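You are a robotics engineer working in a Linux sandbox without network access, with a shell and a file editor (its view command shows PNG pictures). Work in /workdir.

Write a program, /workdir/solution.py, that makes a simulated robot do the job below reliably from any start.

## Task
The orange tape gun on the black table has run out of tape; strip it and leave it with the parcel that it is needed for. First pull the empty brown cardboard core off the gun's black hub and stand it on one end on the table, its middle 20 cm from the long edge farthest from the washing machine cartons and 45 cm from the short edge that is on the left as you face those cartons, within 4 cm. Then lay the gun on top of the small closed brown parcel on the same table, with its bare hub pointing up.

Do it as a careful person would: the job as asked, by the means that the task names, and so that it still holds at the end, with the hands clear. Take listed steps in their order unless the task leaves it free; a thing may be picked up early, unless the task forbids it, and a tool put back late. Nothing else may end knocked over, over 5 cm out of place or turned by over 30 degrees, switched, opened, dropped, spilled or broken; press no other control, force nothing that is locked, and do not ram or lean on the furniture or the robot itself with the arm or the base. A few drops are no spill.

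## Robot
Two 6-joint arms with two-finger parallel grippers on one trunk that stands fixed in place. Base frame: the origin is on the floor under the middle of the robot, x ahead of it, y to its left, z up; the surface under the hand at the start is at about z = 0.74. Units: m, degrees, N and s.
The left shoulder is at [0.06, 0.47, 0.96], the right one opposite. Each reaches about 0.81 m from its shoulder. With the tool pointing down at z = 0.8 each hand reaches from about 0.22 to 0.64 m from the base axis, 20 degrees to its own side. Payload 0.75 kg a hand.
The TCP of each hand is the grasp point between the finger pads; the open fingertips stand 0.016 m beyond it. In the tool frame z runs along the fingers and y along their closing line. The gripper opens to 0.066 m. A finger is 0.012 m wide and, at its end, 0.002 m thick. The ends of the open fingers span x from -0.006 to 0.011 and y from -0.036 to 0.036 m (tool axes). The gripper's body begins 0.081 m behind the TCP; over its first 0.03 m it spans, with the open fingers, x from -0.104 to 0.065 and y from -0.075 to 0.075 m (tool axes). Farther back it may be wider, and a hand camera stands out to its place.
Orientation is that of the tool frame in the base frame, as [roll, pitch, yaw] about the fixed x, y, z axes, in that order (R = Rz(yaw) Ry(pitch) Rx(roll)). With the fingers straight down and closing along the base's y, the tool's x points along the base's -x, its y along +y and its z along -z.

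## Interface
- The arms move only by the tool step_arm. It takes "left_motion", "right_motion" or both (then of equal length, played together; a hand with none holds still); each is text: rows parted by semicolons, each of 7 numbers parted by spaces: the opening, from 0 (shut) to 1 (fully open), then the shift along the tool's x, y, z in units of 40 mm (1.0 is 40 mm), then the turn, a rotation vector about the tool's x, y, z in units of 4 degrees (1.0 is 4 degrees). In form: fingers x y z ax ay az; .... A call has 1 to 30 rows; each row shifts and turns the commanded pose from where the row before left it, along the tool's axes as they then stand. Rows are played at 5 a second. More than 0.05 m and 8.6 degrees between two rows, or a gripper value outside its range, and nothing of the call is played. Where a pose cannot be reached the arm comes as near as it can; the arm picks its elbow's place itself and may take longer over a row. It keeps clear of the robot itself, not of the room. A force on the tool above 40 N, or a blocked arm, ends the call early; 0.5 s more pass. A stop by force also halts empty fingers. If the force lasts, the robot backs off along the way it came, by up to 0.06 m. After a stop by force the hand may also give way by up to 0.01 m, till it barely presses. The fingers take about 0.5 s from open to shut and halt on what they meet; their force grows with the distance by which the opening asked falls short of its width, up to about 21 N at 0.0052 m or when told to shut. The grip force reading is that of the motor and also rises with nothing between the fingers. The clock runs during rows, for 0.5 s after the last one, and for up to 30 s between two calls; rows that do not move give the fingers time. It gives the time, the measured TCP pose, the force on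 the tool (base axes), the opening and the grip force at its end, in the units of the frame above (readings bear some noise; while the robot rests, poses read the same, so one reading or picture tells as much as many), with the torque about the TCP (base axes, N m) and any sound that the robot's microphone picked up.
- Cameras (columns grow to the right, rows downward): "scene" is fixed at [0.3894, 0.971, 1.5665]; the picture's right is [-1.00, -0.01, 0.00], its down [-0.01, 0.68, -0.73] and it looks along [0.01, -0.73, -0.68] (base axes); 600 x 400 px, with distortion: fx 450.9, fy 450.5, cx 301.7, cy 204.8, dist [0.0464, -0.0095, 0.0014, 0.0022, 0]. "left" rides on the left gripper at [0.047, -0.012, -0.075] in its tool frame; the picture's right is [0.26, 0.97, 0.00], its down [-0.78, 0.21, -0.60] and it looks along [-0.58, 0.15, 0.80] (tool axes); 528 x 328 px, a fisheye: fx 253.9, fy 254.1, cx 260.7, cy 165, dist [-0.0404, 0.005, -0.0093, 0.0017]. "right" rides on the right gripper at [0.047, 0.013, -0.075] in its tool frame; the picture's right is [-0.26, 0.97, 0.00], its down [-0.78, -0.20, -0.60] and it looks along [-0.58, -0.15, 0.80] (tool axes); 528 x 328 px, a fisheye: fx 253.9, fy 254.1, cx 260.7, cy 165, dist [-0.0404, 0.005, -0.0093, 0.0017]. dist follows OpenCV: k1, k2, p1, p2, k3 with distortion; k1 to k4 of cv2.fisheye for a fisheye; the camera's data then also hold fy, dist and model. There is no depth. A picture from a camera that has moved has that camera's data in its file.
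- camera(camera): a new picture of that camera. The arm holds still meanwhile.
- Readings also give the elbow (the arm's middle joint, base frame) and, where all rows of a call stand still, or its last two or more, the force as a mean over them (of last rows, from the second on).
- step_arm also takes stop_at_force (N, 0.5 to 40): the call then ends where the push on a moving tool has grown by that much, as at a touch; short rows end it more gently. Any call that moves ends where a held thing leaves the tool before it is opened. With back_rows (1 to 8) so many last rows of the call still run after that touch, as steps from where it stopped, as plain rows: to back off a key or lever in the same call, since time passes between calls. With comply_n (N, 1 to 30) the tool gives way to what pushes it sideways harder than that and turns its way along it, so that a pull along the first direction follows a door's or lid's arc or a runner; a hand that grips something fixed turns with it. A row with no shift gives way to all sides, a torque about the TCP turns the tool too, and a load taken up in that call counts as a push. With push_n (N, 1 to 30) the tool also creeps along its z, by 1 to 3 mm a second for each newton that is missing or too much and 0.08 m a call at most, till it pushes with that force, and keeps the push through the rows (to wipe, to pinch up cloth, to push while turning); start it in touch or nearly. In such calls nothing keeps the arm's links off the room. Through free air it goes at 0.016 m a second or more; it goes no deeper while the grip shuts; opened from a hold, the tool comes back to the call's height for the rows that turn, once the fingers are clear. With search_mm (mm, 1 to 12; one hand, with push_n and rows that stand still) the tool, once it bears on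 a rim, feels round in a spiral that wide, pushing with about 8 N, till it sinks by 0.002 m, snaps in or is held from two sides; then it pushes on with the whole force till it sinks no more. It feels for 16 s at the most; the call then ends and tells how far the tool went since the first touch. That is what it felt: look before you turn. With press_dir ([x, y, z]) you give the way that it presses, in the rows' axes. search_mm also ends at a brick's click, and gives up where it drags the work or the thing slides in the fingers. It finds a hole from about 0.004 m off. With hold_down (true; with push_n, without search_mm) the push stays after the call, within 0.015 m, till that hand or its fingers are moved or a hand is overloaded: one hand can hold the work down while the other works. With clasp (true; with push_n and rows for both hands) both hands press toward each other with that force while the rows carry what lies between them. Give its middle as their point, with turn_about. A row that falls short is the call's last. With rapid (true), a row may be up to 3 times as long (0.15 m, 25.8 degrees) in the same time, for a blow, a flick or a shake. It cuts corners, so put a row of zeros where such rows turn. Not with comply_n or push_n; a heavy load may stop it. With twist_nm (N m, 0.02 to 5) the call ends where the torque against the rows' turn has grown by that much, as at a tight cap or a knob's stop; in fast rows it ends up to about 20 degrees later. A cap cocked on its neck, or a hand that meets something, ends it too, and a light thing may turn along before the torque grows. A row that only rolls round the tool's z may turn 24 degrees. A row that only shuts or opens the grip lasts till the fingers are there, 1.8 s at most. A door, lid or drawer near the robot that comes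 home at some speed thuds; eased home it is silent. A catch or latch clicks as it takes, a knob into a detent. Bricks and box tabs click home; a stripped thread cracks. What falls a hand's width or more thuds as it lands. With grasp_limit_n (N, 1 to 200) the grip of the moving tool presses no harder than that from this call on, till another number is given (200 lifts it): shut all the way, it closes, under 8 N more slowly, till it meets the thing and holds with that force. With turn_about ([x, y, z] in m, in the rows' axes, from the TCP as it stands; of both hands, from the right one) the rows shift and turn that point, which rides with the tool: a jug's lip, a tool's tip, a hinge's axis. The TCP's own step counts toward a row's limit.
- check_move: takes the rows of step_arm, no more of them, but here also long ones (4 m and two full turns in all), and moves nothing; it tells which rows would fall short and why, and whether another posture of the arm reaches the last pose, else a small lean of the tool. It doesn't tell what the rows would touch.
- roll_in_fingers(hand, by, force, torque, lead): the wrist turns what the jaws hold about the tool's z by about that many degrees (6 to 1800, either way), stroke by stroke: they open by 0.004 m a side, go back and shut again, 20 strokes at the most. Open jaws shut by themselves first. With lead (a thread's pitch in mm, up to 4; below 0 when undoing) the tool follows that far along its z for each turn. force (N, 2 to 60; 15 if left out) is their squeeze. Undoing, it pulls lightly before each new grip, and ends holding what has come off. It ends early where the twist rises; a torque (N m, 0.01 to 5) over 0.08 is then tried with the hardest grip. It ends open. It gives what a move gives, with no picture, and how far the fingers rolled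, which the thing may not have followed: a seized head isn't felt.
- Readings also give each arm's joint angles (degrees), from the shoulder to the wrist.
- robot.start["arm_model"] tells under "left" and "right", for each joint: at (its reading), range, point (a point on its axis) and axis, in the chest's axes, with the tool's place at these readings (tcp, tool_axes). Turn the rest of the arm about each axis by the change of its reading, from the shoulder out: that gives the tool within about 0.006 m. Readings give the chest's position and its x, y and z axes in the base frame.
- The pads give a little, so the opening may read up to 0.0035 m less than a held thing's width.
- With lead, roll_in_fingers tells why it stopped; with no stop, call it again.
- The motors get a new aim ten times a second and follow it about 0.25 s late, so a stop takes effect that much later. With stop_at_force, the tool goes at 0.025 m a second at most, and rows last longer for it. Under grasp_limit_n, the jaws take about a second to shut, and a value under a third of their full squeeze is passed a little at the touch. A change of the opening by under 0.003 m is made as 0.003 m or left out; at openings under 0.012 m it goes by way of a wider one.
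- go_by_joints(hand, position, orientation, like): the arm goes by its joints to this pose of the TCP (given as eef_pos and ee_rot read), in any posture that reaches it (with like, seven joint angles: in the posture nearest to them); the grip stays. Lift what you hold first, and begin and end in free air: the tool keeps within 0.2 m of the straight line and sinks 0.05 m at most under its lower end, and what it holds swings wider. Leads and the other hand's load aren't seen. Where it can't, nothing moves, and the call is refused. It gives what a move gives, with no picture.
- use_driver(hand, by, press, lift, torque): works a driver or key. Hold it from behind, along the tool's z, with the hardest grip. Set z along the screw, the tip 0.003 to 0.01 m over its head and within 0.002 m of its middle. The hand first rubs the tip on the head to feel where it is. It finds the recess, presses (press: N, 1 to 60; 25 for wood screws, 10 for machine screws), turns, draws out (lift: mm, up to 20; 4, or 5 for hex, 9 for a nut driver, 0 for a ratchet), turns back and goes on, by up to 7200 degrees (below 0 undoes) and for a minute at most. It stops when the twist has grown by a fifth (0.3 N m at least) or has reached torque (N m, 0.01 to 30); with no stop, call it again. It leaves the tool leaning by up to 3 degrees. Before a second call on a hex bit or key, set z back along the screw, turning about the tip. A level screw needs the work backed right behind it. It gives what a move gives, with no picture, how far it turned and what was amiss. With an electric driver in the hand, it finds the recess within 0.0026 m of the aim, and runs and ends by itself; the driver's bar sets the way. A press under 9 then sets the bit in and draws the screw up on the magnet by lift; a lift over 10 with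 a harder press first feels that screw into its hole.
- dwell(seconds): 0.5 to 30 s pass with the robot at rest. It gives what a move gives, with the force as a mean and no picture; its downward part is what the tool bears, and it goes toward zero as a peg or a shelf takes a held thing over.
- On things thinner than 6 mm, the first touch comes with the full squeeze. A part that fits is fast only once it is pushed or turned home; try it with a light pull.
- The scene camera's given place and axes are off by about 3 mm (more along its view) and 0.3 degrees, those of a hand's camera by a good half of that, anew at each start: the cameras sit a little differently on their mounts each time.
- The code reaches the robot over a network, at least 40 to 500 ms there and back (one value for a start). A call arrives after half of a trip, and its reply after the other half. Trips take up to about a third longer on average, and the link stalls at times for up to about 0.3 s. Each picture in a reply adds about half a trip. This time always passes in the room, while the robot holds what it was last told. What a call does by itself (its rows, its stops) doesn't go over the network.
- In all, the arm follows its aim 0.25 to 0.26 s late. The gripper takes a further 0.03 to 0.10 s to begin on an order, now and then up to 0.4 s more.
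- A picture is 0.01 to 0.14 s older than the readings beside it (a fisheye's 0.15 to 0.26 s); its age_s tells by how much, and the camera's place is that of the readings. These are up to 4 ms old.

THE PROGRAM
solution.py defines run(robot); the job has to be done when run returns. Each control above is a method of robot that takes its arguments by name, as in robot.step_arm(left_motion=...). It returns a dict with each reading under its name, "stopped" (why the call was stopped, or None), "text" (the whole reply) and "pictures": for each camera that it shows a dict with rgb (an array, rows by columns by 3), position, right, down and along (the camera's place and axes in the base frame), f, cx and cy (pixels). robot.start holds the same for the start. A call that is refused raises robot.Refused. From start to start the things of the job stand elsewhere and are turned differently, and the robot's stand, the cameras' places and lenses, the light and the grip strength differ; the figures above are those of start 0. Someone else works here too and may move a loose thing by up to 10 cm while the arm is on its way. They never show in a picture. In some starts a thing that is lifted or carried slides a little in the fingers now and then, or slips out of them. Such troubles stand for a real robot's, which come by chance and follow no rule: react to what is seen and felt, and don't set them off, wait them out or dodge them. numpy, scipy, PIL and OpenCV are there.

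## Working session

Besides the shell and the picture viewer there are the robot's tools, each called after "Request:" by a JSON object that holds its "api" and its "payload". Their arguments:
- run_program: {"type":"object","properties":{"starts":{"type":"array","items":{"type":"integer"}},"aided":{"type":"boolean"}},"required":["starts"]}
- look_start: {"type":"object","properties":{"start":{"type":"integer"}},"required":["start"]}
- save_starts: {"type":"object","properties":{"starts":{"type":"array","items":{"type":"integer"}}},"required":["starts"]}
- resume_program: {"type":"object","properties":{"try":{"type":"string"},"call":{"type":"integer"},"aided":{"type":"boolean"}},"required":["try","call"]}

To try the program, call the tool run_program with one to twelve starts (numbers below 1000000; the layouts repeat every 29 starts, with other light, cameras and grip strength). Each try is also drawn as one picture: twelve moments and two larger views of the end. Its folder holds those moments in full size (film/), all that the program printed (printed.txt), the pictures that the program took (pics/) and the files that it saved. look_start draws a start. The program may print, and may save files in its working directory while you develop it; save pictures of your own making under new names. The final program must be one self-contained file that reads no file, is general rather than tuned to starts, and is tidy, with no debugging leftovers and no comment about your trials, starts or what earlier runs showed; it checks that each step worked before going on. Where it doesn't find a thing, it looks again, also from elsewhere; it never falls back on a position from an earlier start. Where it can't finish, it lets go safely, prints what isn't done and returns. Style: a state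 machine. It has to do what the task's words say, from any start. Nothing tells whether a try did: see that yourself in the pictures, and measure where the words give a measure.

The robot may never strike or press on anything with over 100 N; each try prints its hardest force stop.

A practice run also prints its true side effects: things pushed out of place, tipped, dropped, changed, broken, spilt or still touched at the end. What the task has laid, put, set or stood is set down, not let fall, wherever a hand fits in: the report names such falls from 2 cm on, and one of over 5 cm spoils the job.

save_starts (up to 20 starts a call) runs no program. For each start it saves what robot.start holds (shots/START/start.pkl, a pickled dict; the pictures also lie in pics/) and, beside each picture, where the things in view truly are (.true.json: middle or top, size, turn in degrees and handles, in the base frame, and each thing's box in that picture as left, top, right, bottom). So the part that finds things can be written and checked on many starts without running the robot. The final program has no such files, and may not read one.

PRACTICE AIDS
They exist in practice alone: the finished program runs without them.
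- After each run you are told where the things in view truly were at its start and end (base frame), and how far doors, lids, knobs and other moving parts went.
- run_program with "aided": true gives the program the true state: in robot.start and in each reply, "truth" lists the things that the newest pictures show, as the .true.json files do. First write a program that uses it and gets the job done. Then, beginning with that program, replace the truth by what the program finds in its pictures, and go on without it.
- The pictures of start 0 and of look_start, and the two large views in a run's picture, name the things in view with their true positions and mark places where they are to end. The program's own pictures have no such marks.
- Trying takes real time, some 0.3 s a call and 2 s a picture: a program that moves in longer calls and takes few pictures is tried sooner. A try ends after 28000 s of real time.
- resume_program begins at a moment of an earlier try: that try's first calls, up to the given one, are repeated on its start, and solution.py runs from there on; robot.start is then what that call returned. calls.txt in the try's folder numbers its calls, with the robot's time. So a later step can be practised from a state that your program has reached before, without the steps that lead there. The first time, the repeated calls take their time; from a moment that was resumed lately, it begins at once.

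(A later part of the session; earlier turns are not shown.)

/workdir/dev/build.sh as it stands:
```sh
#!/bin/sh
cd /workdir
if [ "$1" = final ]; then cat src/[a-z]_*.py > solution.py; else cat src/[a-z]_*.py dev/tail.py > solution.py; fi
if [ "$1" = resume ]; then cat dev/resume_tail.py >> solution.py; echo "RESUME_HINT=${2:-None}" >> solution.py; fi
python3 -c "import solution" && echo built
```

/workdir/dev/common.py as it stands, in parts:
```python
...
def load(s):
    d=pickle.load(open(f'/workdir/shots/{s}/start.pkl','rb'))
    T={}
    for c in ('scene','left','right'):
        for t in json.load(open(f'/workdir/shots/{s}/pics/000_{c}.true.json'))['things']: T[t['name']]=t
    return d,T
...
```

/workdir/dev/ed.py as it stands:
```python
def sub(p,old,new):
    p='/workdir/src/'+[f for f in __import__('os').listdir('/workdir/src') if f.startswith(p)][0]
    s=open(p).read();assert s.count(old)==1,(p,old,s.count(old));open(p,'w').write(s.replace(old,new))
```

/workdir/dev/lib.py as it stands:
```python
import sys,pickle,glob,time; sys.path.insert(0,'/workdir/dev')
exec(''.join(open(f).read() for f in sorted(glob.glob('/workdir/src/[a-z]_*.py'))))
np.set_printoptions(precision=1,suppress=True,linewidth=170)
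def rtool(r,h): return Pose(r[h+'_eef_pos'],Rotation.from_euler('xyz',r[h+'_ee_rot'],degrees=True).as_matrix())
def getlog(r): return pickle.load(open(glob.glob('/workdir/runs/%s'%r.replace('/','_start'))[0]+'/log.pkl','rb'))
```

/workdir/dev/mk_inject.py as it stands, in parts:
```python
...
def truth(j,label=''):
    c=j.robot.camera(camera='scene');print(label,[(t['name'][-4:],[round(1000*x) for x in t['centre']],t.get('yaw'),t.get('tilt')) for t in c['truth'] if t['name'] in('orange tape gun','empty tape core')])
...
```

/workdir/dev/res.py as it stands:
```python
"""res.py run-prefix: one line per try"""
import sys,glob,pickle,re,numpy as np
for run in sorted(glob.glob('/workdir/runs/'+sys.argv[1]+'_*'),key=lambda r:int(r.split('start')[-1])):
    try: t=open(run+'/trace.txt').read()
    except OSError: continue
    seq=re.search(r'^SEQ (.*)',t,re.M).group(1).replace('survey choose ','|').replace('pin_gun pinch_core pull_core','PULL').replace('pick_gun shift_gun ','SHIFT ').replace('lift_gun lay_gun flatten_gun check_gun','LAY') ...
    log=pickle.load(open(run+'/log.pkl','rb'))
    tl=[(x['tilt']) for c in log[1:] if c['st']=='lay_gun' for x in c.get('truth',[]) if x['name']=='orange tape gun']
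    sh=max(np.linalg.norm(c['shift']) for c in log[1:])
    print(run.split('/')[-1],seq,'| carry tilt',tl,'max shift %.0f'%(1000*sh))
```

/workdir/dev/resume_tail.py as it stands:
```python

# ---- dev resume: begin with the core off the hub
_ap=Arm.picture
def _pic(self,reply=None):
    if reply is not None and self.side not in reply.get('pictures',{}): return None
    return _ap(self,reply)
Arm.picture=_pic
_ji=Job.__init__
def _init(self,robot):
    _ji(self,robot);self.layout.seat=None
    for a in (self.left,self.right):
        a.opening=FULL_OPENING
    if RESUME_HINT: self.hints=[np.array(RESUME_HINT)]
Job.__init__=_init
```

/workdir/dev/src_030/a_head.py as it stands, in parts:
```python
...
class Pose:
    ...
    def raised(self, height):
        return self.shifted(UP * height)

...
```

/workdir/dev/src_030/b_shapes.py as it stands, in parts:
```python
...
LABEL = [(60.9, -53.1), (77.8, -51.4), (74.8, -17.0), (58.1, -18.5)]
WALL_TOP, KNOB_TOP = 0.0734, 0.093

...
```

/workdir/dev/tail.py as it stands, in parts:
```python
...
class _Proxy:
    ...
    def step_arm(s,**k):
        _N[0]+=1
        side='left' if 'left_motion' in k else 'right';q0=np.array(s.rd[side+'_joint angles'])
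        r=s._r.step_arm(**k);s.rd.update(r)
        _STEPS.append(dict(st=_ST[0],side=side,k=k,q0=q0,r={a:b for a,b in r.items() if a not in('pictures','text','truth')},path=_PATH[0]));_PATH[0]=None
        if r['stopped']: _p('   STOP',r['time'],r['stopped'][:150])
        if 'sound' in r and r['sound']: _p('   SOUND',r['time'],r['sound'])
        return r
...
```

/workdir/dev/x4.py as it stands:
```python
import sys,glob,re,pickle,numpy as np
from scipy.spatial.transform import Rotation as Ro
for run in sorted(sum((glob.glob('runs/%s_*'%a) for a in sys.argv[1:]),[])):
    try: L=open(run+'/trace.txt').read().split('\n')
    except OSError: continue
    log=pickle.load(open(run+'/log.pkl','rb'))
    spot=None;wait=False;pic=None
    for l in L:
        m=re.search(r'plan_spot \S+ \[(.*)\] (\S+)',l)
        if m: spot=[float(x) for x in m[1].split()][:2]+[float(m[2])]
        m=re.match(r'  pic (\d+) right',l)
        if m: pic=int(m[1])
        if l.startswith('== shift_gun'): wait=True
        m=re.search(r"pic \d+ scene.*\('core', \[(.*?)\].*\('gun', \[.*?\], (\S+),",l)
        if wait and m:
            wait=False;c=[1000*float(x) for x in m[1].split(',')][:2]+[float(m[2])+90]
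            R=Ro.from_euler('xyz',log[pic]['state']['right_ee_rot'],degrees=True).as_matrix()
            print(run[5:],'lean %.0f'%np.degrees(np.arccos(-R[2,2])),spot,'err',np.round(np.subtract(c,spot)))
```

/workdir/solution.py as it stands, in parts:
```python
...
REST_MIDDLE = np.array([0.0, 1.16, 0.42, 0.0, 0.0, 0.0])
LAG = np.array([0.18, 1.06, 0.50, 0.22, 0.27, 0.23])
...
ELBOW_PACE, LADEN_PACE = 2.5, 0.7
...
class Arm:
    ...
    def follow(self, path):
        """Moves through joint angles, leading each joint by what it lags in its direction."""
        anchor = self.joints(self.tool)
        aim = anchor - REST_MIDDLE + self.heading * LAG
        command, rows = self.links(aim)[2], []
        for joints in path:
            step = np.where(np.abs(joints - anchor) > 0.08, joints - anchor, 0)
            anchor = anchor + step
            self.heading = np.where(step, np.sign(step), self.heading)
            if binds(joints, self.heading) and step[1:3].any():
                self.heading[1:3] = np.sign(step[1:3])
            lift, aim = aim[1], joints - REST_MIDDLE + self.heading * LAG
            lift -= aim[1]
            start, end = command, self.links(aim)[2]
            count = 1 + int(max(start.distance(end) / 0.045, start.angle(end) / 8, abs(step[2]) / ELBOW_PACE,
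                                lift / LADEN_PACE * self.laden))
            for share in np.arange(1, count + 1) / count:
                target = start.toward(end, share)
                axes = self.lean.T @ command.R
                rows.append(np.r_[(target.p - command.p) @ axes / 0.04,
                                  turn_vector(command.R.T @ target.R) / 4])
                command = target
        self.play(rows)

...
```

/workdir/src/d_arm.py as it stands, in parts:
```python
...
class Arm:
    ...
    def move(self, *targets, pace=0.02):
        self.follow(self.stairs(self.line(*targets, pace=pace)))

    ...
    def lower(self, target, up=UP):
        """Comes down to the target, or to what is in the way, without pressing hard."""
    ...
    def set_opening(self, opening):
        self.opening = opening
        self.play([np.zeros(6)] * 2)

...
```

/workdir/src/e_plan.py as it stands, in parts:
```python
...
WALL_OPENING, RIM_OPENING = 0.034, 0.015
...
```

Request:
{"api": "run_program", "payload": {"starts": [11,27,21,24,18,2], "aided": true}}

```text
start 11: the program ran to its end; ended at 209 s after 104 calls; force stops 0; side effects: none; picture: runs/032_start11/film.png
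truly, at the start (base frame, m): empty tape core middle [0.397, -0.277, 0.783], turned 60.0 degrees; packing table top [0.505, -0.15, 0.74], turned -90.0 degrees; orange tape gun middle [0.487, -0.316, 0.782], turned -90.0 degrees; parcel middle [0.541, 0.135, 0.8], turned 111.0 degrees; orange gun brake knob middle [0.397, -0.278, 0.823], turned to 0.0 degrees (shut 0.0, open 180.0); orange gun hub middle [0.397, -0.279, 0.777], turned to -0.0 degrees (shut 0.0, open 360.0); orange gun wiper middle [0.396, -0.396, 0.782], turned to 0.0 degrees (shut -20.0, open 50.0); orange gun roller middle [0.461, -0.376, 0.782], turned to -0.0 degrees (shut 0.0, open 360.0); orange gun tape guide middle [0.488, -0.358, 0.786], turned to -0.2 degrees (shut 0.0, open 38.0)
truly, at the end (base frame, m): empty tape core middle [0.296, 0.0, 0.776], turned 61.0 degrees; packing table top [0.505, -0.15, 0.74], turned -90.0 degrees; orange tape gun middle [0.55, 0.142, 0.902], turned -11.0 degrees; parcel middle [0.541, 0.135, 0.8], turned 111.0 degrees; orange gun hub spring middle [0.467, 0.083, 0.898], slid to -0.0 (shut 0.0, open 0.004); orange gun brake knob middle [0.495, 0.062, 0.942], turned to 0.0 degrees (shut 0.0, open 180.0); orange gun hub middle [0.495, 0.061, 0.897], turned to 3.9 degrees (shut 0.0, open 360.0); orange gun tape guide middle [0.591, 0.135, 0.905], turned to -0.2 degrees (shut 0.0, open 38.0); orange gun roller middle [0.604, 0.105, 0.902], turned to -0.1 degrees (shut 0.0, open 360.0); clear tape roll middle [0.418, -0.512, 0.776], turned -165.0 degrees
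truly, parts that move: orange gun brake knob turns from 0 (shut) to 180 (open) degrees: 0 at the start, 0 to 0 on the way, 0 at the end; orange gun hub turns from 0 (shut) to 360 (open) degrees: -0 at the start, -0 to 4.4 on the way, 3.9 at the end; orange gun wiper turns from -20 (shut) to 50 (open) degrees: 0 at the start, 0 to 0 on the way, -0 at the end; orange gun roller turns from 0 (shut) to 360 (open) degrees: -0 at the start, -0.1 to -0 on the way, -0.1 at the end; orange gun tape guide turns from 0 (shut) to 38 (open) degrees: -0.2 at the start, -0.2 to -0.2 on the way, -0.2 at the end; orange gun hub spring slides from 0 (shut) to 4 (open) mm: 1.6 at the start, -0 to 3.3 on the way, -0 at the end
Done: the core stands on its place and the gun lies on the parcel.

start 27: the program ran to its end; ended at 212 s after 103 calls; force stops 0; side effects: none; picture: runs/032_start27/film.png
truly, at the start (base frame, m): empty tape core middle [0.397, -0.227, 0.783], turned 60.0 degrees; packing table top [0.505, -0.1, 0.74], turned -90.0 degrees; orange tape gun middle [0.487, -0.266, 0.782], turned -90.0 degrees; parcel middle [0.58, 0.187, 0.8], turned 151.0 degrees; orange gun brake knob middle [0.397, -0.228, 0.823], turned to 0.0 degrees (shut 0.0, open 180.0); orange gun hub middle [0.397, -0.229, 0.777], turned to -0.0 degrees (shut 0.0, open 360.0); orange gun wiper middle [0.396, -0.346, 0.782], turned to 0.0 degrees (shut -20.0, open 50.0); orange gun roller middle [0.461, -0.326, 0.782], turned to -0.0 degrees (shut 0.0, open 360.0); orange gun tape guide middle [0.488, -0.308, 0.786], turned to -0.2 degrees (shut 0.0, open 38.0)
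truly, at the end (base frame, m): empty tape core middle [0.294, 0.051, 0.776], turned 57.0 degrees; packing table top [0.505, -0.1, 0.74], turned -90.0 degrees; orange tape gun middle [0.592, 0.207, 0.902], turned -20.0 degrees; parcel middle [0.58, 0.187, 0.8], turned 151.0 degrees; orange gun hub spring middle [0.504, 0.164, 0.898], slid to -0.0 (shut 0.0, open 0.004); orange gun brake knob middle [0.526, 0.136, 0.942], turned to 0.0 degrees (shut 0.0, open 180.0); orange gun hub middle [0.526, 0.135, 0.897], turned to -1.5 degrees (shut 0.0, open 360.0); clear tape roll middle [0.418, -0.462, 0.776], turned -165.0 degrees; orange gun tape guide middle [0.632, 0.194, 0.905], turned to -0.2 degrees (shut 0.0, open 38.0); orange gun roller middle [0.64, 0.163, 0.902], turned to -0.1 degrees (shut 0.0, open 360.0)
truly, parts that move: orange gun brake knob turns from 0 (shut) to 180 (open) degrees: 0 at the start, 0 to 0 on the way, 0 at the end; orange gun hub turns from 0 (shut) to 360 (open) degrees: -0 at the start, -2.5 to 0.5 on the way, -1.5 at the end; orange gun wiper turns from -20 (shut) to 50 (open) degrees: 0 at the start, 0 to 0 on the way, -0 at the end; orange gun roller turns from 0 (shut) to 360 (open) degrees: -0 at the start, -0.1 to -0 on the way, -0.1 at the end; orange gun tape guide turns from 0 (shut) to 38 (open) degrees: -0.2 at the start, -0.2 to -0.2 on the way, -0.2 at the end; orange gun hub spring slides from 0 (shut) to 4 (open) mm: 1.6 at the start, -0 to 3.3 on the way, -0 at the end
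Done: the core stands on its place and the gun lies on the parcel.

start 21: the program ran to its end; ended at 213 s after 98 calls; force stops 0; side effects: none; picture: runs/032_start21/film.png
truly, at the start (base frame, m): empty tape core middle [0.397, -0.227, 0.783], turned 60.0 degrees; packing table top [0.505, -0.1, 0.74], turned -90.0 degrees; orange tape gun middle [0.487, -0.266, 0.782], turned -90.0 degrees; parcel middle [0.531, 0.194, 0.8], turned -17.0 degrees; orange gun brake knob middle [0.397, -0.228, 0.823], turned to 0.0 degrees (shut 0.0, open 180.0); orange gun hub middle [0.397, -0.229, 0.777], turned to -0.0 degrees (shut 0.0, open 360.0); orange gun hub spring middle [0.414, -0.199, 0.778], slid to 0.0015 (shut 0.0, open 0.004); orange gun wiper middle [0.396, -0.346, 0.782], turned to 0.0 degrees (shut -20.0, open 50.0); orange gun tape guide middle [0.488, -0.308, 0.786], turned to -0.2 degrees (shut 0.0, open 38.0); orange gun roller middle [0.461, -0.326, 0.782], turned to -0.0 degrees (shut 0.0, open 360.0); clear tape roll middle [0.418, -0.462, 0.776], turned -165.0 degrees; sixth clear tape length middle [0.457, -0.504, 0.776], turned to 0.0 degrees (shut 0.0, open 140.0); fourth clear tape length middle [0.418, -0.52, 0.776], turned to 0.0 degrees (shut 0.0, open 140.0); fifth clear tape length middle [0.439, -0.515, 0.776], turned to -0.0 degrees (shut 0.0, open 140.0)
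truly, at the end (base frame, m): empty tape core middle [0.3, 0.04, 0.776], turned 73.0 degrees; packing table top [0.505, -0.1, 0.74], turned -90.0 degrees; orange tape gun middle [0.529, 0.212, 0.902], turned -1.0 degrees; parcel middle [0.531, 0.194, 0.8], turned -17.0 degrees; orange gun hub spring middle [0.458, 0.139, 0.898], slid to -0.0 (shut 0.0, open 0.004); orange gun brake knob middle [0.49, 0.123, 0.942], turned to 0.0 degrees (shut 0.0, open 180.0); orange gun hub middle [0.49, 0.123, 0.897], turned to 5.0 degrees (shut 0.0, open 360.0); orange gun tape guide middle [0.571, 0.213, 0.905], turned to -0.2 degrees (shut 0.0, open 38.0); orange gun roller middle [0.589, 0.185, 0.902], turned to -0.1 degrees (shut 0.0, open 360.0); clear tape roll middle [0.418, -0.462, 0.776], turned -165.0 degrees; orange gun wiper middle [0.608, 0.12, 0.902], turned to 0.0 degrees (shut -20.0, open 50.0); fourth clear tape length middle [0.418, -0.52, 0.776], turned to 0.0 degrees (shut 0.0, open 140.0); fifth clear tape length middle [0.439, -0.515, 0.776], turned to -0.0 degrees (shut 0.0, open 140.0); sixth clear tape length middle [0.457, -0.504, 0.776], turned to 0.0 degrees (shut 0.0, open 140.0)
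truly, parts that move: orange gun brake knob turns from 0 (shut) to 180 (open) degrees: 0 at the start, 0 to 0 on the way, 0 at the end; orange gun hub turns from 0 (shut) to 360 (open) degrees: -0 at the start, -0 to 5.2 on the way, 5 at the end; orange gun hub spring slides from 0 (shut) to 4 (open) mm: 1.5 at the start, -0 to 2.3 on the way, -0 at the end; orange gun wiper turns from -20 (shut) to 50 (open) degrees: 0 at the start, 0 to 0 on the way, 0 at the end; orange gun tape guide turns from 0 (shut) to 38 (open) degrees: -0.2 at the start, -0.2 to -0.2 on the way, -0.2 at the end; orange gun roller turns from 0 (shut) to 360 (open) degrees: -0 at the start, -0.1 to -0 on the way, -0.1 at the end; sixth clear tape length turns from 0 (shut) to 140 (open) degrees: 0 at the start, 0 to 0 on the way, 0 at the end; fourth clear tape length turns from 0 (shut) to 140 (open) degrees: 0 at the start, 0 to 0 on the way, 0 at the end
Done: the core stands on its place and the gun lies on the parcel.

start 24: the program ran to its end; ended at 210 s after 105 calls; force stops 0; side effects: none; picture: runs/032_start24/film.png
truly, at the start (base frame, m): empty tape core middle [0.497, -0.077, 0.783], turned 60.0 degrees; packing table top [0.605, 0.05, 0.74], turned -90.0 degrees; orange tape gun middle [0.587, -0.116, 0.782], turned -90.0 degrees; parcel middle [0.737, 0.294, 0.8], turned -166.0 degrees; orange gun brake knob middle [0.497, -0.078, 0.823], turned to 0.0 degrees (shut 0.0, open 180.0); orange gun hub middle [0.497, -0.079, 0.777], turned to -0.0 degrees (shut 0.0, open 360.0); orange gun wiper middle [0.496, -0.196, 0.782], turned to 0.0 degrees (shut -20.0, open 50.0); orange gun roller middle [0.561, -0.176, 0.782], turned to -0.0 degrees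 (shut 0.0, open 360.0); orange gun tape guide middle [0.588, -0.158, 0.786], turned to -0.2 degrees (shut 0.0, open 38.0); clear tape roll middle [0.518, -0.312, 0.776], turned -165.0 degrees
truly, at the end (base frame, m): empty tape core middle [0.404, 0.198, 0.776], turned 45.0 degrees; packing table top [0.605, 0.05, 0.74], turned -90.0 degrees; orange tape gun middle [0.73, 0.316, 0.902], turned -7.0 degrees; parcel middle [0.737, 0.294, 0.8], turned -166.0 degrees; clear tape roll middle [0.518, -0.312, 0.776], turned -165.0 degrees
truly, parts that move: orange gun brake knob turns from 0 (shut) to 180 (open) degrees: 0 at the start, 0 to 0 on the way, 0 at the end; orange gun hub turns from 0 (shut) to 360 (open) degrees: -0 at the start, -11.8 to 0.1 on the way, -11.6 at the end; orange gun wiper turns from -20 (shut) to 50 (open) degrees: 0 at the start, 0 to 0 on the way, 0 at the end; orange gun roller turns from 0 (shut) to 360 (open) degrees: -0 at the start, -0.1 to -0 on the way, -0.1 at the end; orange gun tape guide turns from 0 (shut) to 38 (open) degrees: -0.2 at the start, -0.2 to -0.2 on the way, -0.2 at the end; orange gun hub spring slides from 0 (shut) to 4 (open) mm: 1.6 at the start, -0 to 3.2 on the way, -0 at the end
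Done: the core stands on its place and the gun lies on the parcel.

start 18: the program ran to its end; ended at 255 s after 107 calls; force stops 0; side effects: none; picture: runs/032_start18/film.png
truly, at the start (base frame, m): empty tape core middle [0.447, -0.227, 0.783], turned 60.0 degrees; packing table top [0.555, -0.1, 0.74], turned -90.0 degrees; orange tape gun middle [0.537, -0.266, 0.782], turned -90.0 degrees; parcel middle [0.627, 0.033, 0.8], turned -113.0 degrees; orange gun brake knob middle [0.447, -0.228, 0.823], turned to 0.0 degrees (shut 0.0, open 180.0); orange gun hub middle [0.447, -0.229, 0.777], turned to -0.0 degrees (shut 0.0, open 360.0); orange gun wiper middle [0.446, -0.346, 0.782], turned to 0.0 degrees (shut -20.0, open 50.0); orange gun roller middle [0.511, -0.326, 0.782], turned to -0.0 degrees (shut 0.0, open 360.0); orange gun tape guide middle [0.538, -0.308, 0.786], turned to -0.2 degrees (shut 0.0, open 38.0); clear tape roll middle [0.468, -0.462, 0.776], turned -165.0 degrees
truly, at the end (base frame, m): empty tape core middle [0.357, 0.033, 0.776], turned 37.0 degrees; packing table top [0.555, -0.1, 0.74], turned -90.0 degrees; orange tape gun middle [0.623, 0.062, 0.902], turned -27.0 degrees; parcel middle [0.627, 0.033, 0.8], turned -113.0 degrees; orange gun hub spring middle [0.529, 0.03, 0.898], slid to -0.0 (shut 0.0, open 0.004); orange gun brake knob middle [0.548, -0.001, 0.942], turned to 0.0 degrees (shut 0.0, open 180.0); orange gun hub middle [0.548, -0.001, 0.897], turned to -2.1 degrees (shut 0.0, open 360.0); clear tape roll middle [0.468, -0.462, 0.776], turned -165.0 degrees
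truly, parts that move: orange gun brake knob turns from 0 (shut) to 180 (open) degrees: 0 at the start, 0 to 0 on the way, 0 at the end; orange gun hub turns from 0 (shut) to 360 (open) degrees: -0 at the start, -2.1 to 1 on the way, -2.1 at the end; orange gun wiper turns from -20 (shut) to 50 (open) degrees: 0 at the start, 0 to 0 on the way, 0 at the end; orange gun roller turns from 0 (shut) to 360 (open) degrees: -0 at the start, -0.2 to -0 on the way, -0.2 at the end; orange gun tape guide turns from 0 (shut) to 38 (open) degrees: -0.2 at the start, -0.2 to -0.2 on the way, -0.2 at the end; orange gun hub spring slides from 0 (shut) to 4 (open) mm: -0 at the start, -0 to -0 on the way, -0 at the end
Done: the core stands on its place and the gun lies on the parcel.

start 2: the program ran to its end; ended at 217 s after 99 calls; force stops 0; side effects: none; picture: runs/032_start2/film.png
truly, at the start (base frame, m): empty tape core middle [0.397, -0.127, 0.783], turned 60.0 degrees; packing table top [0.505, 0.0, 0.74], turned -90.0 degrees; orange tape gun middle [0.487, -0.166, 0.782], turned -90.0 degrees; parcel middle [0.658, 0.184, 0.8], turned -53.0 degrees; orange gun brake knob middle [0.397, -0.128, 0.823], turned to 0.0 degrees (shut 0.0, open 180.0); orange gun hub middle [0.397, -0.129, 0.777], turned to -0.0 degrees (shut 0.0, open 360.0); orange gun wiper middle [0.396, -0.246, 0.782], turned to 0.0 degrees (shut -20.0, open 50.0); orange gun roller middle [0.461, -0.226, 0.782], turned to -0.0 degrees (shut 0.0, open 360.0); orange gun tape guide middle [0.488, -0.208, 0.786], turned to -0.2 degrees (shut 0.0, open 38.0); clear tape roll middle [0.418, -0.362, 0.776], turned -165.0 degrees
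truly, at the end (base frame, m): empty tape core middle [0.303, 0.14, 0.776], turned 59.0 degrees; packing table top [0.505, 0.0, 0.74], turned -90.0 degrees; orange tape gun middle [0.675, 0.209, 0.902], turned -16.0 degrees; parcel middle [0.658, 0.184, 0.8], turned -53.0 degrees; clear tape roll middle [0.418, -0.362, 0.776], turned -165.0 degrees; orange gun hub spring middle [0.59, 0.159, 0.898], slid to -0.0 (shut 0.0, open 0.004); orange gun brake knob middle [0.614, 0.133, 0.942], turned to 0.0 degrees (shut 0.0, open 180.0); orange gun hub middle [0.614, 0.132, 0.897], turned to -2.9 degrees (shut 0.0, open 360.0)
truly, parts that move: orange gun brake knob turns from 0 (shut) to 180 (open) degrees: 0 at the start, 0 to 0 on the way, 0 at the end; orange gun hub turns from 0 (shut) to 360 (open) degrees: -0 at the start, -2.9 to 2.8 on the way, -2.9 at the end; orange gun wiper turns from -20 (shut) to 50 (open) degrees: 0 at the start, 0 to 0 on the way, -0 at the end; orange gun roller turns from 0 (shut) to 360 (open) degrees: -0 at the start, -0.1 to -0 on the way, -0.1 at the end; orange gun tape guide turns from 0 (shut) to 38 (open) degrees: -0.2 at the start, -0.2 to -0.2 on the way, -0.2 at the end; orange gun hub spring slides from 0 (shut) to 4 (open) mm: 1.6 at the start, -0 to 1.6 on the way, -0 at the end
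Done: the core stands on its place and the gun lies on the parcel.
```

```bash
cd /workdir; python3 dev/x4.py 032; for r in runs/032_*; do echo $r; grep -E "PEEK" $r/trace.txt | sed 's/ *PEEK//' | cut -c1-110; done; python3 dev/res.py 032 | cut -c1-150
```

```text
032_start11 lean 3 [250.0, -100.0, 15.0] err [-6. -2.  0.]
032_start18 lean 16 [270.0, -80.0, -15.0] err [-9.  3.  4.]
032_start2 lean 33 [310.0, -20.0, 0.0] err [-3. -1.  2.]
032_start21 lean 12 [270.0, -80.0, 30.0] err [-8.  5. -3.]
032_start27 lean 14 [270.0, -80.0, 30.0] err [-5. -1.  0.]
runs/032_start11
 held [(' gun', [346, -117, 783], -76.0, 5), (' hub', [250, -103, 785], None, None)]
 before [(' gun', [345, -114, 783], -75.0, 6), (' hub', [249, -101, 786], None, None)]
 after [(' gun', [340, -116, 782], -75.0, 0), (' hub', [244, -103, 777], None, None)]
 before [(' gun', [550, 144, 902], -11.0, 2), (' hub', [495, 63, 900], None, None)]
 after [(' gun', [550, 142, 902], -11.0, 0), (' hub', [495, 61, 897], None, None)]
runs/032_start18
 held [(' gun', [340, -139, 787], -102.0, 2), (' hub', [259, -84, 785], None, None)]
 before [(' gun', [344, -132, 783], -101.0, 3), (' hub', [263, -77, 782], None, None)]
 after [(' gun', [341, -132, 782], -101.0, 0), (' hub', [260, -78, 777], None, None)]
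 before [(' gun', [623, 62, 902], -27.0, 0), (' hub', [548, -1, 897], None, None)]
 after [(' gun', [623, 62, 902], -27.0, 0), (' hub', [548, -1, 897], None, None)]
runs/032_start2
 held [(' gun', [394, -62, 785], -88.0, 2), (' hub', [303, -27, 781], None, None)]
 before [(' gun', [398, -57, 782], -88.0, 1), (' hub', [307, -22, 778], None, None)]
 after [(' gun', [398, -56, 782], -88.0, 0), (' hub', [306, -22, 777], None, None)]
 before [(' gun', [675, 210, 902], -16.0, 0), (' hub', [615, 133, 897], None, None)]
 after [(' gun', [675, 209, 902], -16.0, 0), (' hub', [614, 132, 897], None, None)]
runs/032_start21
 held [(' gun', [365, -69, 789], -63.0, 3), (' hub', [267, -76, 788], None, None)]
 before [(' gun', [362, -68, 783], -63.0, 3), (' hub', [264, -75, 782], None, None)]
 after [(' gun', [360, -69, 782], -63.0, 0), (' hub', [262, -76, 777], None, None)]
 before [(' gun', [529, 212, 902], -1.0, 0), (' hub', [490, 123, 897], None, None)]
 after [(' gun', [529, 212, 902], -1.0, 0), (' hub', [490, 123, 897], None, None)]
runs/032_start24
 before [(' gun', [435, -40, 782], -79.0, 0), (' hub', [340, -19, 777], None, None)]
 after [(' gun', [435, -39, 782], -80.0, 0), (' hub', [340, -17, 777], None, None)]
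 before [(' gun', [730, 317, 902], -7.0, 0), (' hub', [682, 232, 897], None, None)]
 after [(' gun', [730, 316, 902], -7.0, 0), (' hub', [681, 231, 897], None, None)]
runs/032_start27
 held [(' gun', [362, -72, 788], -61.0, 5), (' hub', [265, -83, 790], None, None)]
 before [(' gun', [367, -66, 783], -60.0, 8), (' hub', [270, -78, 789], None, None)]
 after [(' gun', [362, -70, 782], -60.0, 0), (' hub', [265, -82, 777], None, None)]
 before [(' gun', [593, 210, 902], -20.0, 0), (' hub', [528, 137, 897], None, None)]
 after [(' gun', [592, 207, 902], -20.0, 0), (' hub', [526, 135, 897], None, None)]
032_start2 |SHIFT |pin_gun pinch_core ease_core pull_core stand_core |LAY |finish | carry tilt [2] max shift 9
032_start11 |SHIFT |pin_gun pinch_core ease_core pull_core stand_core |LAY |finish | carry tilt [20] max shift 12
032_start18 |SHIFT |pin_gun pinch_core ease_core pull_core stand_core |LAY |finish | carry tilt [3] max shift 16
032_start21 |SHIFT |pin_gun pinch_core ease_core pull_core stand_core |LAY |finish | carry tilt [5] max shift 10
032_start24 |draw_gun |pin_gun pinch_core ease_core pull_core stand_core |LAY |finish | carry tilt [3] max shift 19
032_start27 |SHIFT |pin_gun pinch_core ease_core pull_core stand_core |LAY |finish | carry tilt [7] max shift 15
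```

```bash
cd /workdir; sed -n '/== lift_gun/,$p' runs/032_start11/trace.txt | cut -c1-170 | head -34; python3 - <<'E'
exec(open('dev/lib.py').read())
for r in ('032/11','032/27','029/11'):
  for c in getlog(r)[1:]:
    if c['st']=='lay_gun': print(r,[(t['name'][11:],t['centre']) for t in c['truth'] if 'gun' in t['name']])
E
```

```text
== lift_gun t151 call 73 shift [-4.3 -2.9  0.8]
     plan_lift 0.22
  pic 16 left t158 ('core', [0.296, 0.0, 0.776], 61.0, 0) ('gun', [0.342, -0.111, 0.782], -75.0, 0) ('parcel', [0.541, 0.135, 0.8], 111.0, 0)
      locate gun [ 240.6 -106.6  741. ] yaw 15 tilt 1.3 m0.85 s0.67 c0.50 ok
      locate gun* [ 240.5 -106.4  741.1] yaw 15 tilt 15.7 m0.85 s0.67 c0.39 BAD
  pic 17 scene t158 ('core', [0.296, 0.0, 0.776], 61.0, 0) ('gun', [0.342, -0.111, 0.782], -75.0, 0) ('parcel', [0.541, 0.135, 0.8], 111.0, 0)
      relocate parcel [538.5 124.  738.9] yaw 111 tilt 0.0 m0.85 s0.75 c0.00 ok
      relocate roll [ 415.1 -519.9  738.9] yaw -0 tilt 0.0 m0.92 s0.92 c0.00 ok
      relocate core [293.8  -8.5 738.9] yaw 0 tilt 0.0 m0.96 s0.85 c0.00 ok
  pic 18 left t161 ('core', [0.296, 0.0, 0.776], 61.0, 0) ('gun', [0.342, -0.111, 0.782], -75.0, 0) ('parcel', [0.541, 0.135, 0.8], 111.0, 0)
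      track gun [ 241.9 -105.7  740.7] yaw 17 tilt 0.5 m0.74 s0.52 c0.00 ok
     lower left [-1.8 -1.5  1.1] F [-9.4 20.8  4.1] q [-64.  45.  75.  -6.  23.   9.]
     set_opening left (0,) w 0.0127 [ 328.6 -102.8  816.2] F [-8.9 19.7  4.6]
     hold left 0.0127 [ 328.6 -102.8  816.2] F [-8.9 19.7  4.6]
     hold left 0.0135 [326.3 -99.  818.8] F [  4.6  -9.2 -15. ]
== lay_gun t168 call 82 shift [ -3.6 -11.4  -1.1]
     plan_lay 0.03
  pic 19 scene t185 ('core', [0.296, 0.0, 0.776], 61.0, 0) ('gun', [0.548, 0.15, 0.935], -11.0, 20) ('parcel', [0.541, 0.135, 0.8], 111.0, 0)
      relocate parcel [539.2 125.1 738.9] yaw 111 tilt 0.0 m0.81 s0.54 c0.00 ok
      relocate roll [ 415.2 -519.9  738.9] yaw -0 tilt 0.0 m0.92 s0.92 c0.00 ok
      relocate core [293.9  -8.2 738.9] yaw 0 tilt 0.0 m1.00 s1.00 c0.00 ok
     hold left 0.0124 [528.7 156.  970.8] F [-16.   14.9  -8.4]
     lower left [ 1.5 -0.1  0.8] F [ 7.4 -6.   7.7] q [-40.  25.  85.  26.  42. -49.]
     sink left () w 0.0127 [533.  155.1 938.9] F [ 7.3 -5.7  9.4]
== flatten_gun t189 call 93 shift [ -3.6 -11.4  -1.1]
     set_opening left (0.022,) w 0.0227 [533.2 155.1 939. ] F [ 2.4 -2.   0.7]
     PEEK before [(' gun', [550, 144, 902], -11.0, 2), (' hub', [495, 63, 900], None, None)]
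     set_opening left (0.034,) w 0.0335 [519.6 137.6 936.5] F [ 2.2 -2.   1.3]
     PEEK after [(' gun', [550, 142, 902], -11.0, 0), (' hub', [495, 61, 897], None, None)]
== check_gun t197 call 99 shift [ -3.6 -11.4  -1.1]
     set_opening left (0.066,) w 0.0656 [517.7 135.2 993.1] F [ 3.9 -1.9 -5.8]
  pic 20 left t198 ('core', [0.296, 0.0, 0.776], 61.0, 0) ('gun', [0.55, 0.142, 0.902], -11.0, 0) ('parcel', [0.541, 0.135, 0.8], 111.0, 0)
      locate gun [497.   58.7 861.2] yaw 80 tilt 1.6 m0.73 s0.55 c0.60 ok
      locate gun* [496.8  58.6 861.5] yaw 80 tilt 16.7 m0.72 s0.54 c0.44 BAD
032/11 [(' gun', [0.548, 0.15, 0.935]), ('tape guide', [0.588, 0.144, 0.942]), ('roller', [0.601, 0.114, 0.95]), ('brake knob', [0.49, 0.088, 0.998]), ('hub spring', [0.463, 0.094, 0.948]), ('hub', [0.492, 0.072, 0.956]), ('wiper', [0.606, 0.05, 0.972])]
032/27 [(' gun', [0.59, 0.217, 0.936]), ('tape guide', [0.63, 0.205, 0.94]), ('roller', [0.638, 0.173, 0.94]), ('brake knob', [0.525, 0.15, 0.987]), ('hub spring', [0.502, 0.173, 0.939]), ('hub', [0.525, 0.145, 0.942]), ('wiper', [0.635, 0.105, 0.948])]
029/11 [(' gun', [0.554, 0.154, 0.933]), ('tape guide', [0.592, 0.137, 0.938]), ('roller', [0.596, 0.104, 0.937]), ('brake knob', [0.481, 0.095, 0.98]), ('hub spring', [0.46, 0.121, 0.933]), ('hub', [0.48, 0.091, 0.935]), ('wiper', [0.585, 0.037, 0.944])]
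```

```bash
cd /workdir; cat > dev/b2.py <<'E'
KS=%r
def body(j):
    arm=j.right
    for k in KS[:2]: arm.readings.update(j.robot.step_arm(**k))
    arm.opening=WALL_OPENING;home=arm.tool;truth(j,'opened')
    arm.move(home.raised(.02),pace=.01);truth(j,'up20')
    arm.lower(home);truth(j,'down')
    arm.set_opening(0);truth(j,'shut %%.4f'%%arm.width);arm.set_opening(WALL_OPENING);truth(j,'open')
    arm.move(home.raised(.02),pace=.01);truth(j,'up20')
    arm.lower(home);arm.set_opening(.05);truth(j,'wide')
    arm.move(home.raised(.02),pace=.01);truth(j,'up20')
E
python3 - <<'E'
import pickle
S=pickle.load(open('runs/029_start11/steps.pkl','rb'))
ks=[s['k'] for s in S if s['st']=='shift_gun' and 76<s['r']['time']<81]
s=open('dev/b2.py').read()%ks;open('dev/b2.py','w').write(s)
E
python3 dev/mk_inject.py 029/11 shift_gun 1 dev/b2.py
```

```text
resume 029_start11 call 25
```

Request:
{"api": "resume_program", "payload": {"try": "029_start11", "call": 25, "aided": true}}

```text
start 11: the program ran to its end; ended at 91 s after 22 calls; force stops 0; side effects: tape gun is still touched; picture: runs/033_start11/film.png
truly, at the start (base frame, m): empty tape core middle [0.397, -0.277, 0.783], turned 60.0 degrees; packing table top [0.505, -0.15, 0.74], turned -90.0 degrees; orange tape gun middle [0.487, -0.316, 0.782], turned -90.0 degrees; parcel middle [0.541, 0.135, 0.8], turned 111.0 degrees; orange gun brake knob middle [0.397, -0.278, 0.823], turned to 0.0 degrees (shut 0.0, open 180.0); orange gun hub middle [0.397, -0.279, 0.777], turned to -0.0 degrees (shut 0.0, open 360.0); orange gun wiper middle [0.396, -0.396, 0.782], turned to 0.0 degrees (shut -20.0, open 50.0); orange gun roller middle [0.461, -0.376, 0.782], turned to -0.0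 degrees (shut 0.0, open 360.0); orange gun tape guide middle [0.488, -0.358, 0.786], turned to -0.2 degrees (shut 0.0, open 38.0)
truly, at the end (base frame, m): empty tape core middle [0.224, -0.105, 0.796], turned 74.0 degrees; packing table top [0.505, -0.15, 0.74], turned -90.0 degrees; orange tape gun middle [0.32, -0.122, 0.788], turned -77.0 degrees; parcel middle [0.541, 0.135, 0.8], turned 111.0 degrees; orange gun tape guide middle [0.331, -0.163, 0.792], turned to -0.2 degrees (shut 0.0, open 38.0); orange gun roller middle [0.308, -0.187, 0.791], turned to -0.0 degrees (shut 0.0, open 360.0); orange gun brake knob middle [0.227, -0.105, 0.836], turned to 0.0 degrees (shut 0.0, open 180.0); orange gun hub middle [0.223, -0.107, 0.791], turned to -0.0 degrees (shut 0.0, open 360.0); orange gun wiper middle [0.25, -0.221, 0.798], turned to 0.0 degrees (shut -20.0, open 50.0); clear tape roll middle [0.418, -0.512, 0.776], turned -165.0 degrees
truly, parts that move: orange gun brake knob turns from 0 (shut) to 180 (open) degrees: 0 at the start, 0 to 0 on the way, 0 at the end; orange gun hub turns from 0 (shut) to 360 (open) degrees: -0 at the start, -0 to -0 on the way, -0 at the end; orange gun wiper turns from -20 (shut) to 50 (open) degrees: 0 at the start, 0 to 0 on the way, 0 at the end; orange gun roller turns from 0 (shut) to 360 (open) degrees: -0 at the start, -0 to -0 on the way, -0 at the end; orange gun tape guide turns from 0 (shut) to 38 (open) degrees: -0.2 at the start, -0.2 to -0.2 on the way, -0.2 at the end
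opened [('core', [235, -102, 787], 75.0, 3), (' gun', [332, -117, 783], -75.0, 3)]
up20 [('core', [234, -104, 788], 74.0, 3), (' gun', [330, -119, 783], -76.0, 3)]
down [('core', [235, -103, 790], 74.0, 5), (' gun', [331, -119, 783], -76.0, 5)]
shut 0.0108 [('core', [243, -99, 802], 74.0, 13), (' gun', [337, -116, 783], -76.0, 13)]
open [('core', [236, -101, 786], 73.0, 2), (' gun', [332, -118, 783], -77.0, 2)]
up20 [('core', [235, -104, 805], 74.0, 12), (' gun', [329, -122, 788], -76.0, 12)]
wide [('core', [231, -104, 788], 73.0, 3), (' gun', [326, -121, 783], -77.0, 3)]
up20 [('core', [224, -106, 797], 74.0, 7), (' gun', [319, -123, 788], -77.0, 7)]
```

```bash
cd /workdir; python3 - <<'E'
exec(open('dev/ed.py').read())
sub('d','''            lift, aim = aim[1], joints - REST_MIDDLE + self.heading * LAG
            lift -= aim[1]
''','''            last, aim = aim, joints - REST_MIDDLE + self.heading * LAG
''')
sub('d','lift / LADEN_PACE * self.laden))','(last[1] - aim[1]) / LADEN_PACE * self.laden))')
E
dev/build.sh final; awk 'length>120{print FILENAME":"FNR": "length}' src/*.py; python3 - <<'E'
import ast,re,collections
s=open('/workdir/solution.py').read();t=ast.parse(s)
names=set()
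for n in ast.walk(t):
    if isinstance(n,(ast.FunctionDef,ast.ClassDef)): names.add(n.name)
    if isinstance(n,ast.Name) and isinstance(n.ctx,ast.Store): names.add(n.id)
    if isinstance(n,ast.Attribute) and isinstance(n.ctx,ast.Store): names.add(n.attr)
print([n for n in names if len(re.findall(r'\b'+n+r'\b',s))<2])
for f in ast.walk(t):
    if isinstance(f,ast.FunctionDef):
        st={n.id for n in ast.walk(f) if isinstance(n,ast.Name) and isinstance(n.ctx,ast.Store)}|{a.arg for a in f.args.args}
        ld={n.id for n in ast.walk(f) if isinstance(n,ast.Name) and isinstance(n.ctx,ast.Load)}
        if st-ld-{'_','self'}: print(f.name,st-ld)
E
wc solution.py
```

```text
built
['find_table', 'WALL_TOP', '__mul__', 'find_gun', 'find_parcel', 'find_core']
search {'score', '_'}
 1684  9619 81758 solution.py
```

```bash
cd /workdir; python3 - <<'E'
exec(open('dev/ed.py').read())
sub('b','WALL_TOP, KNOB_TOP = 0.0734, 0.093','KNOB_TOP = 0.093')
E
dev/build.sh
```

```text
built
```

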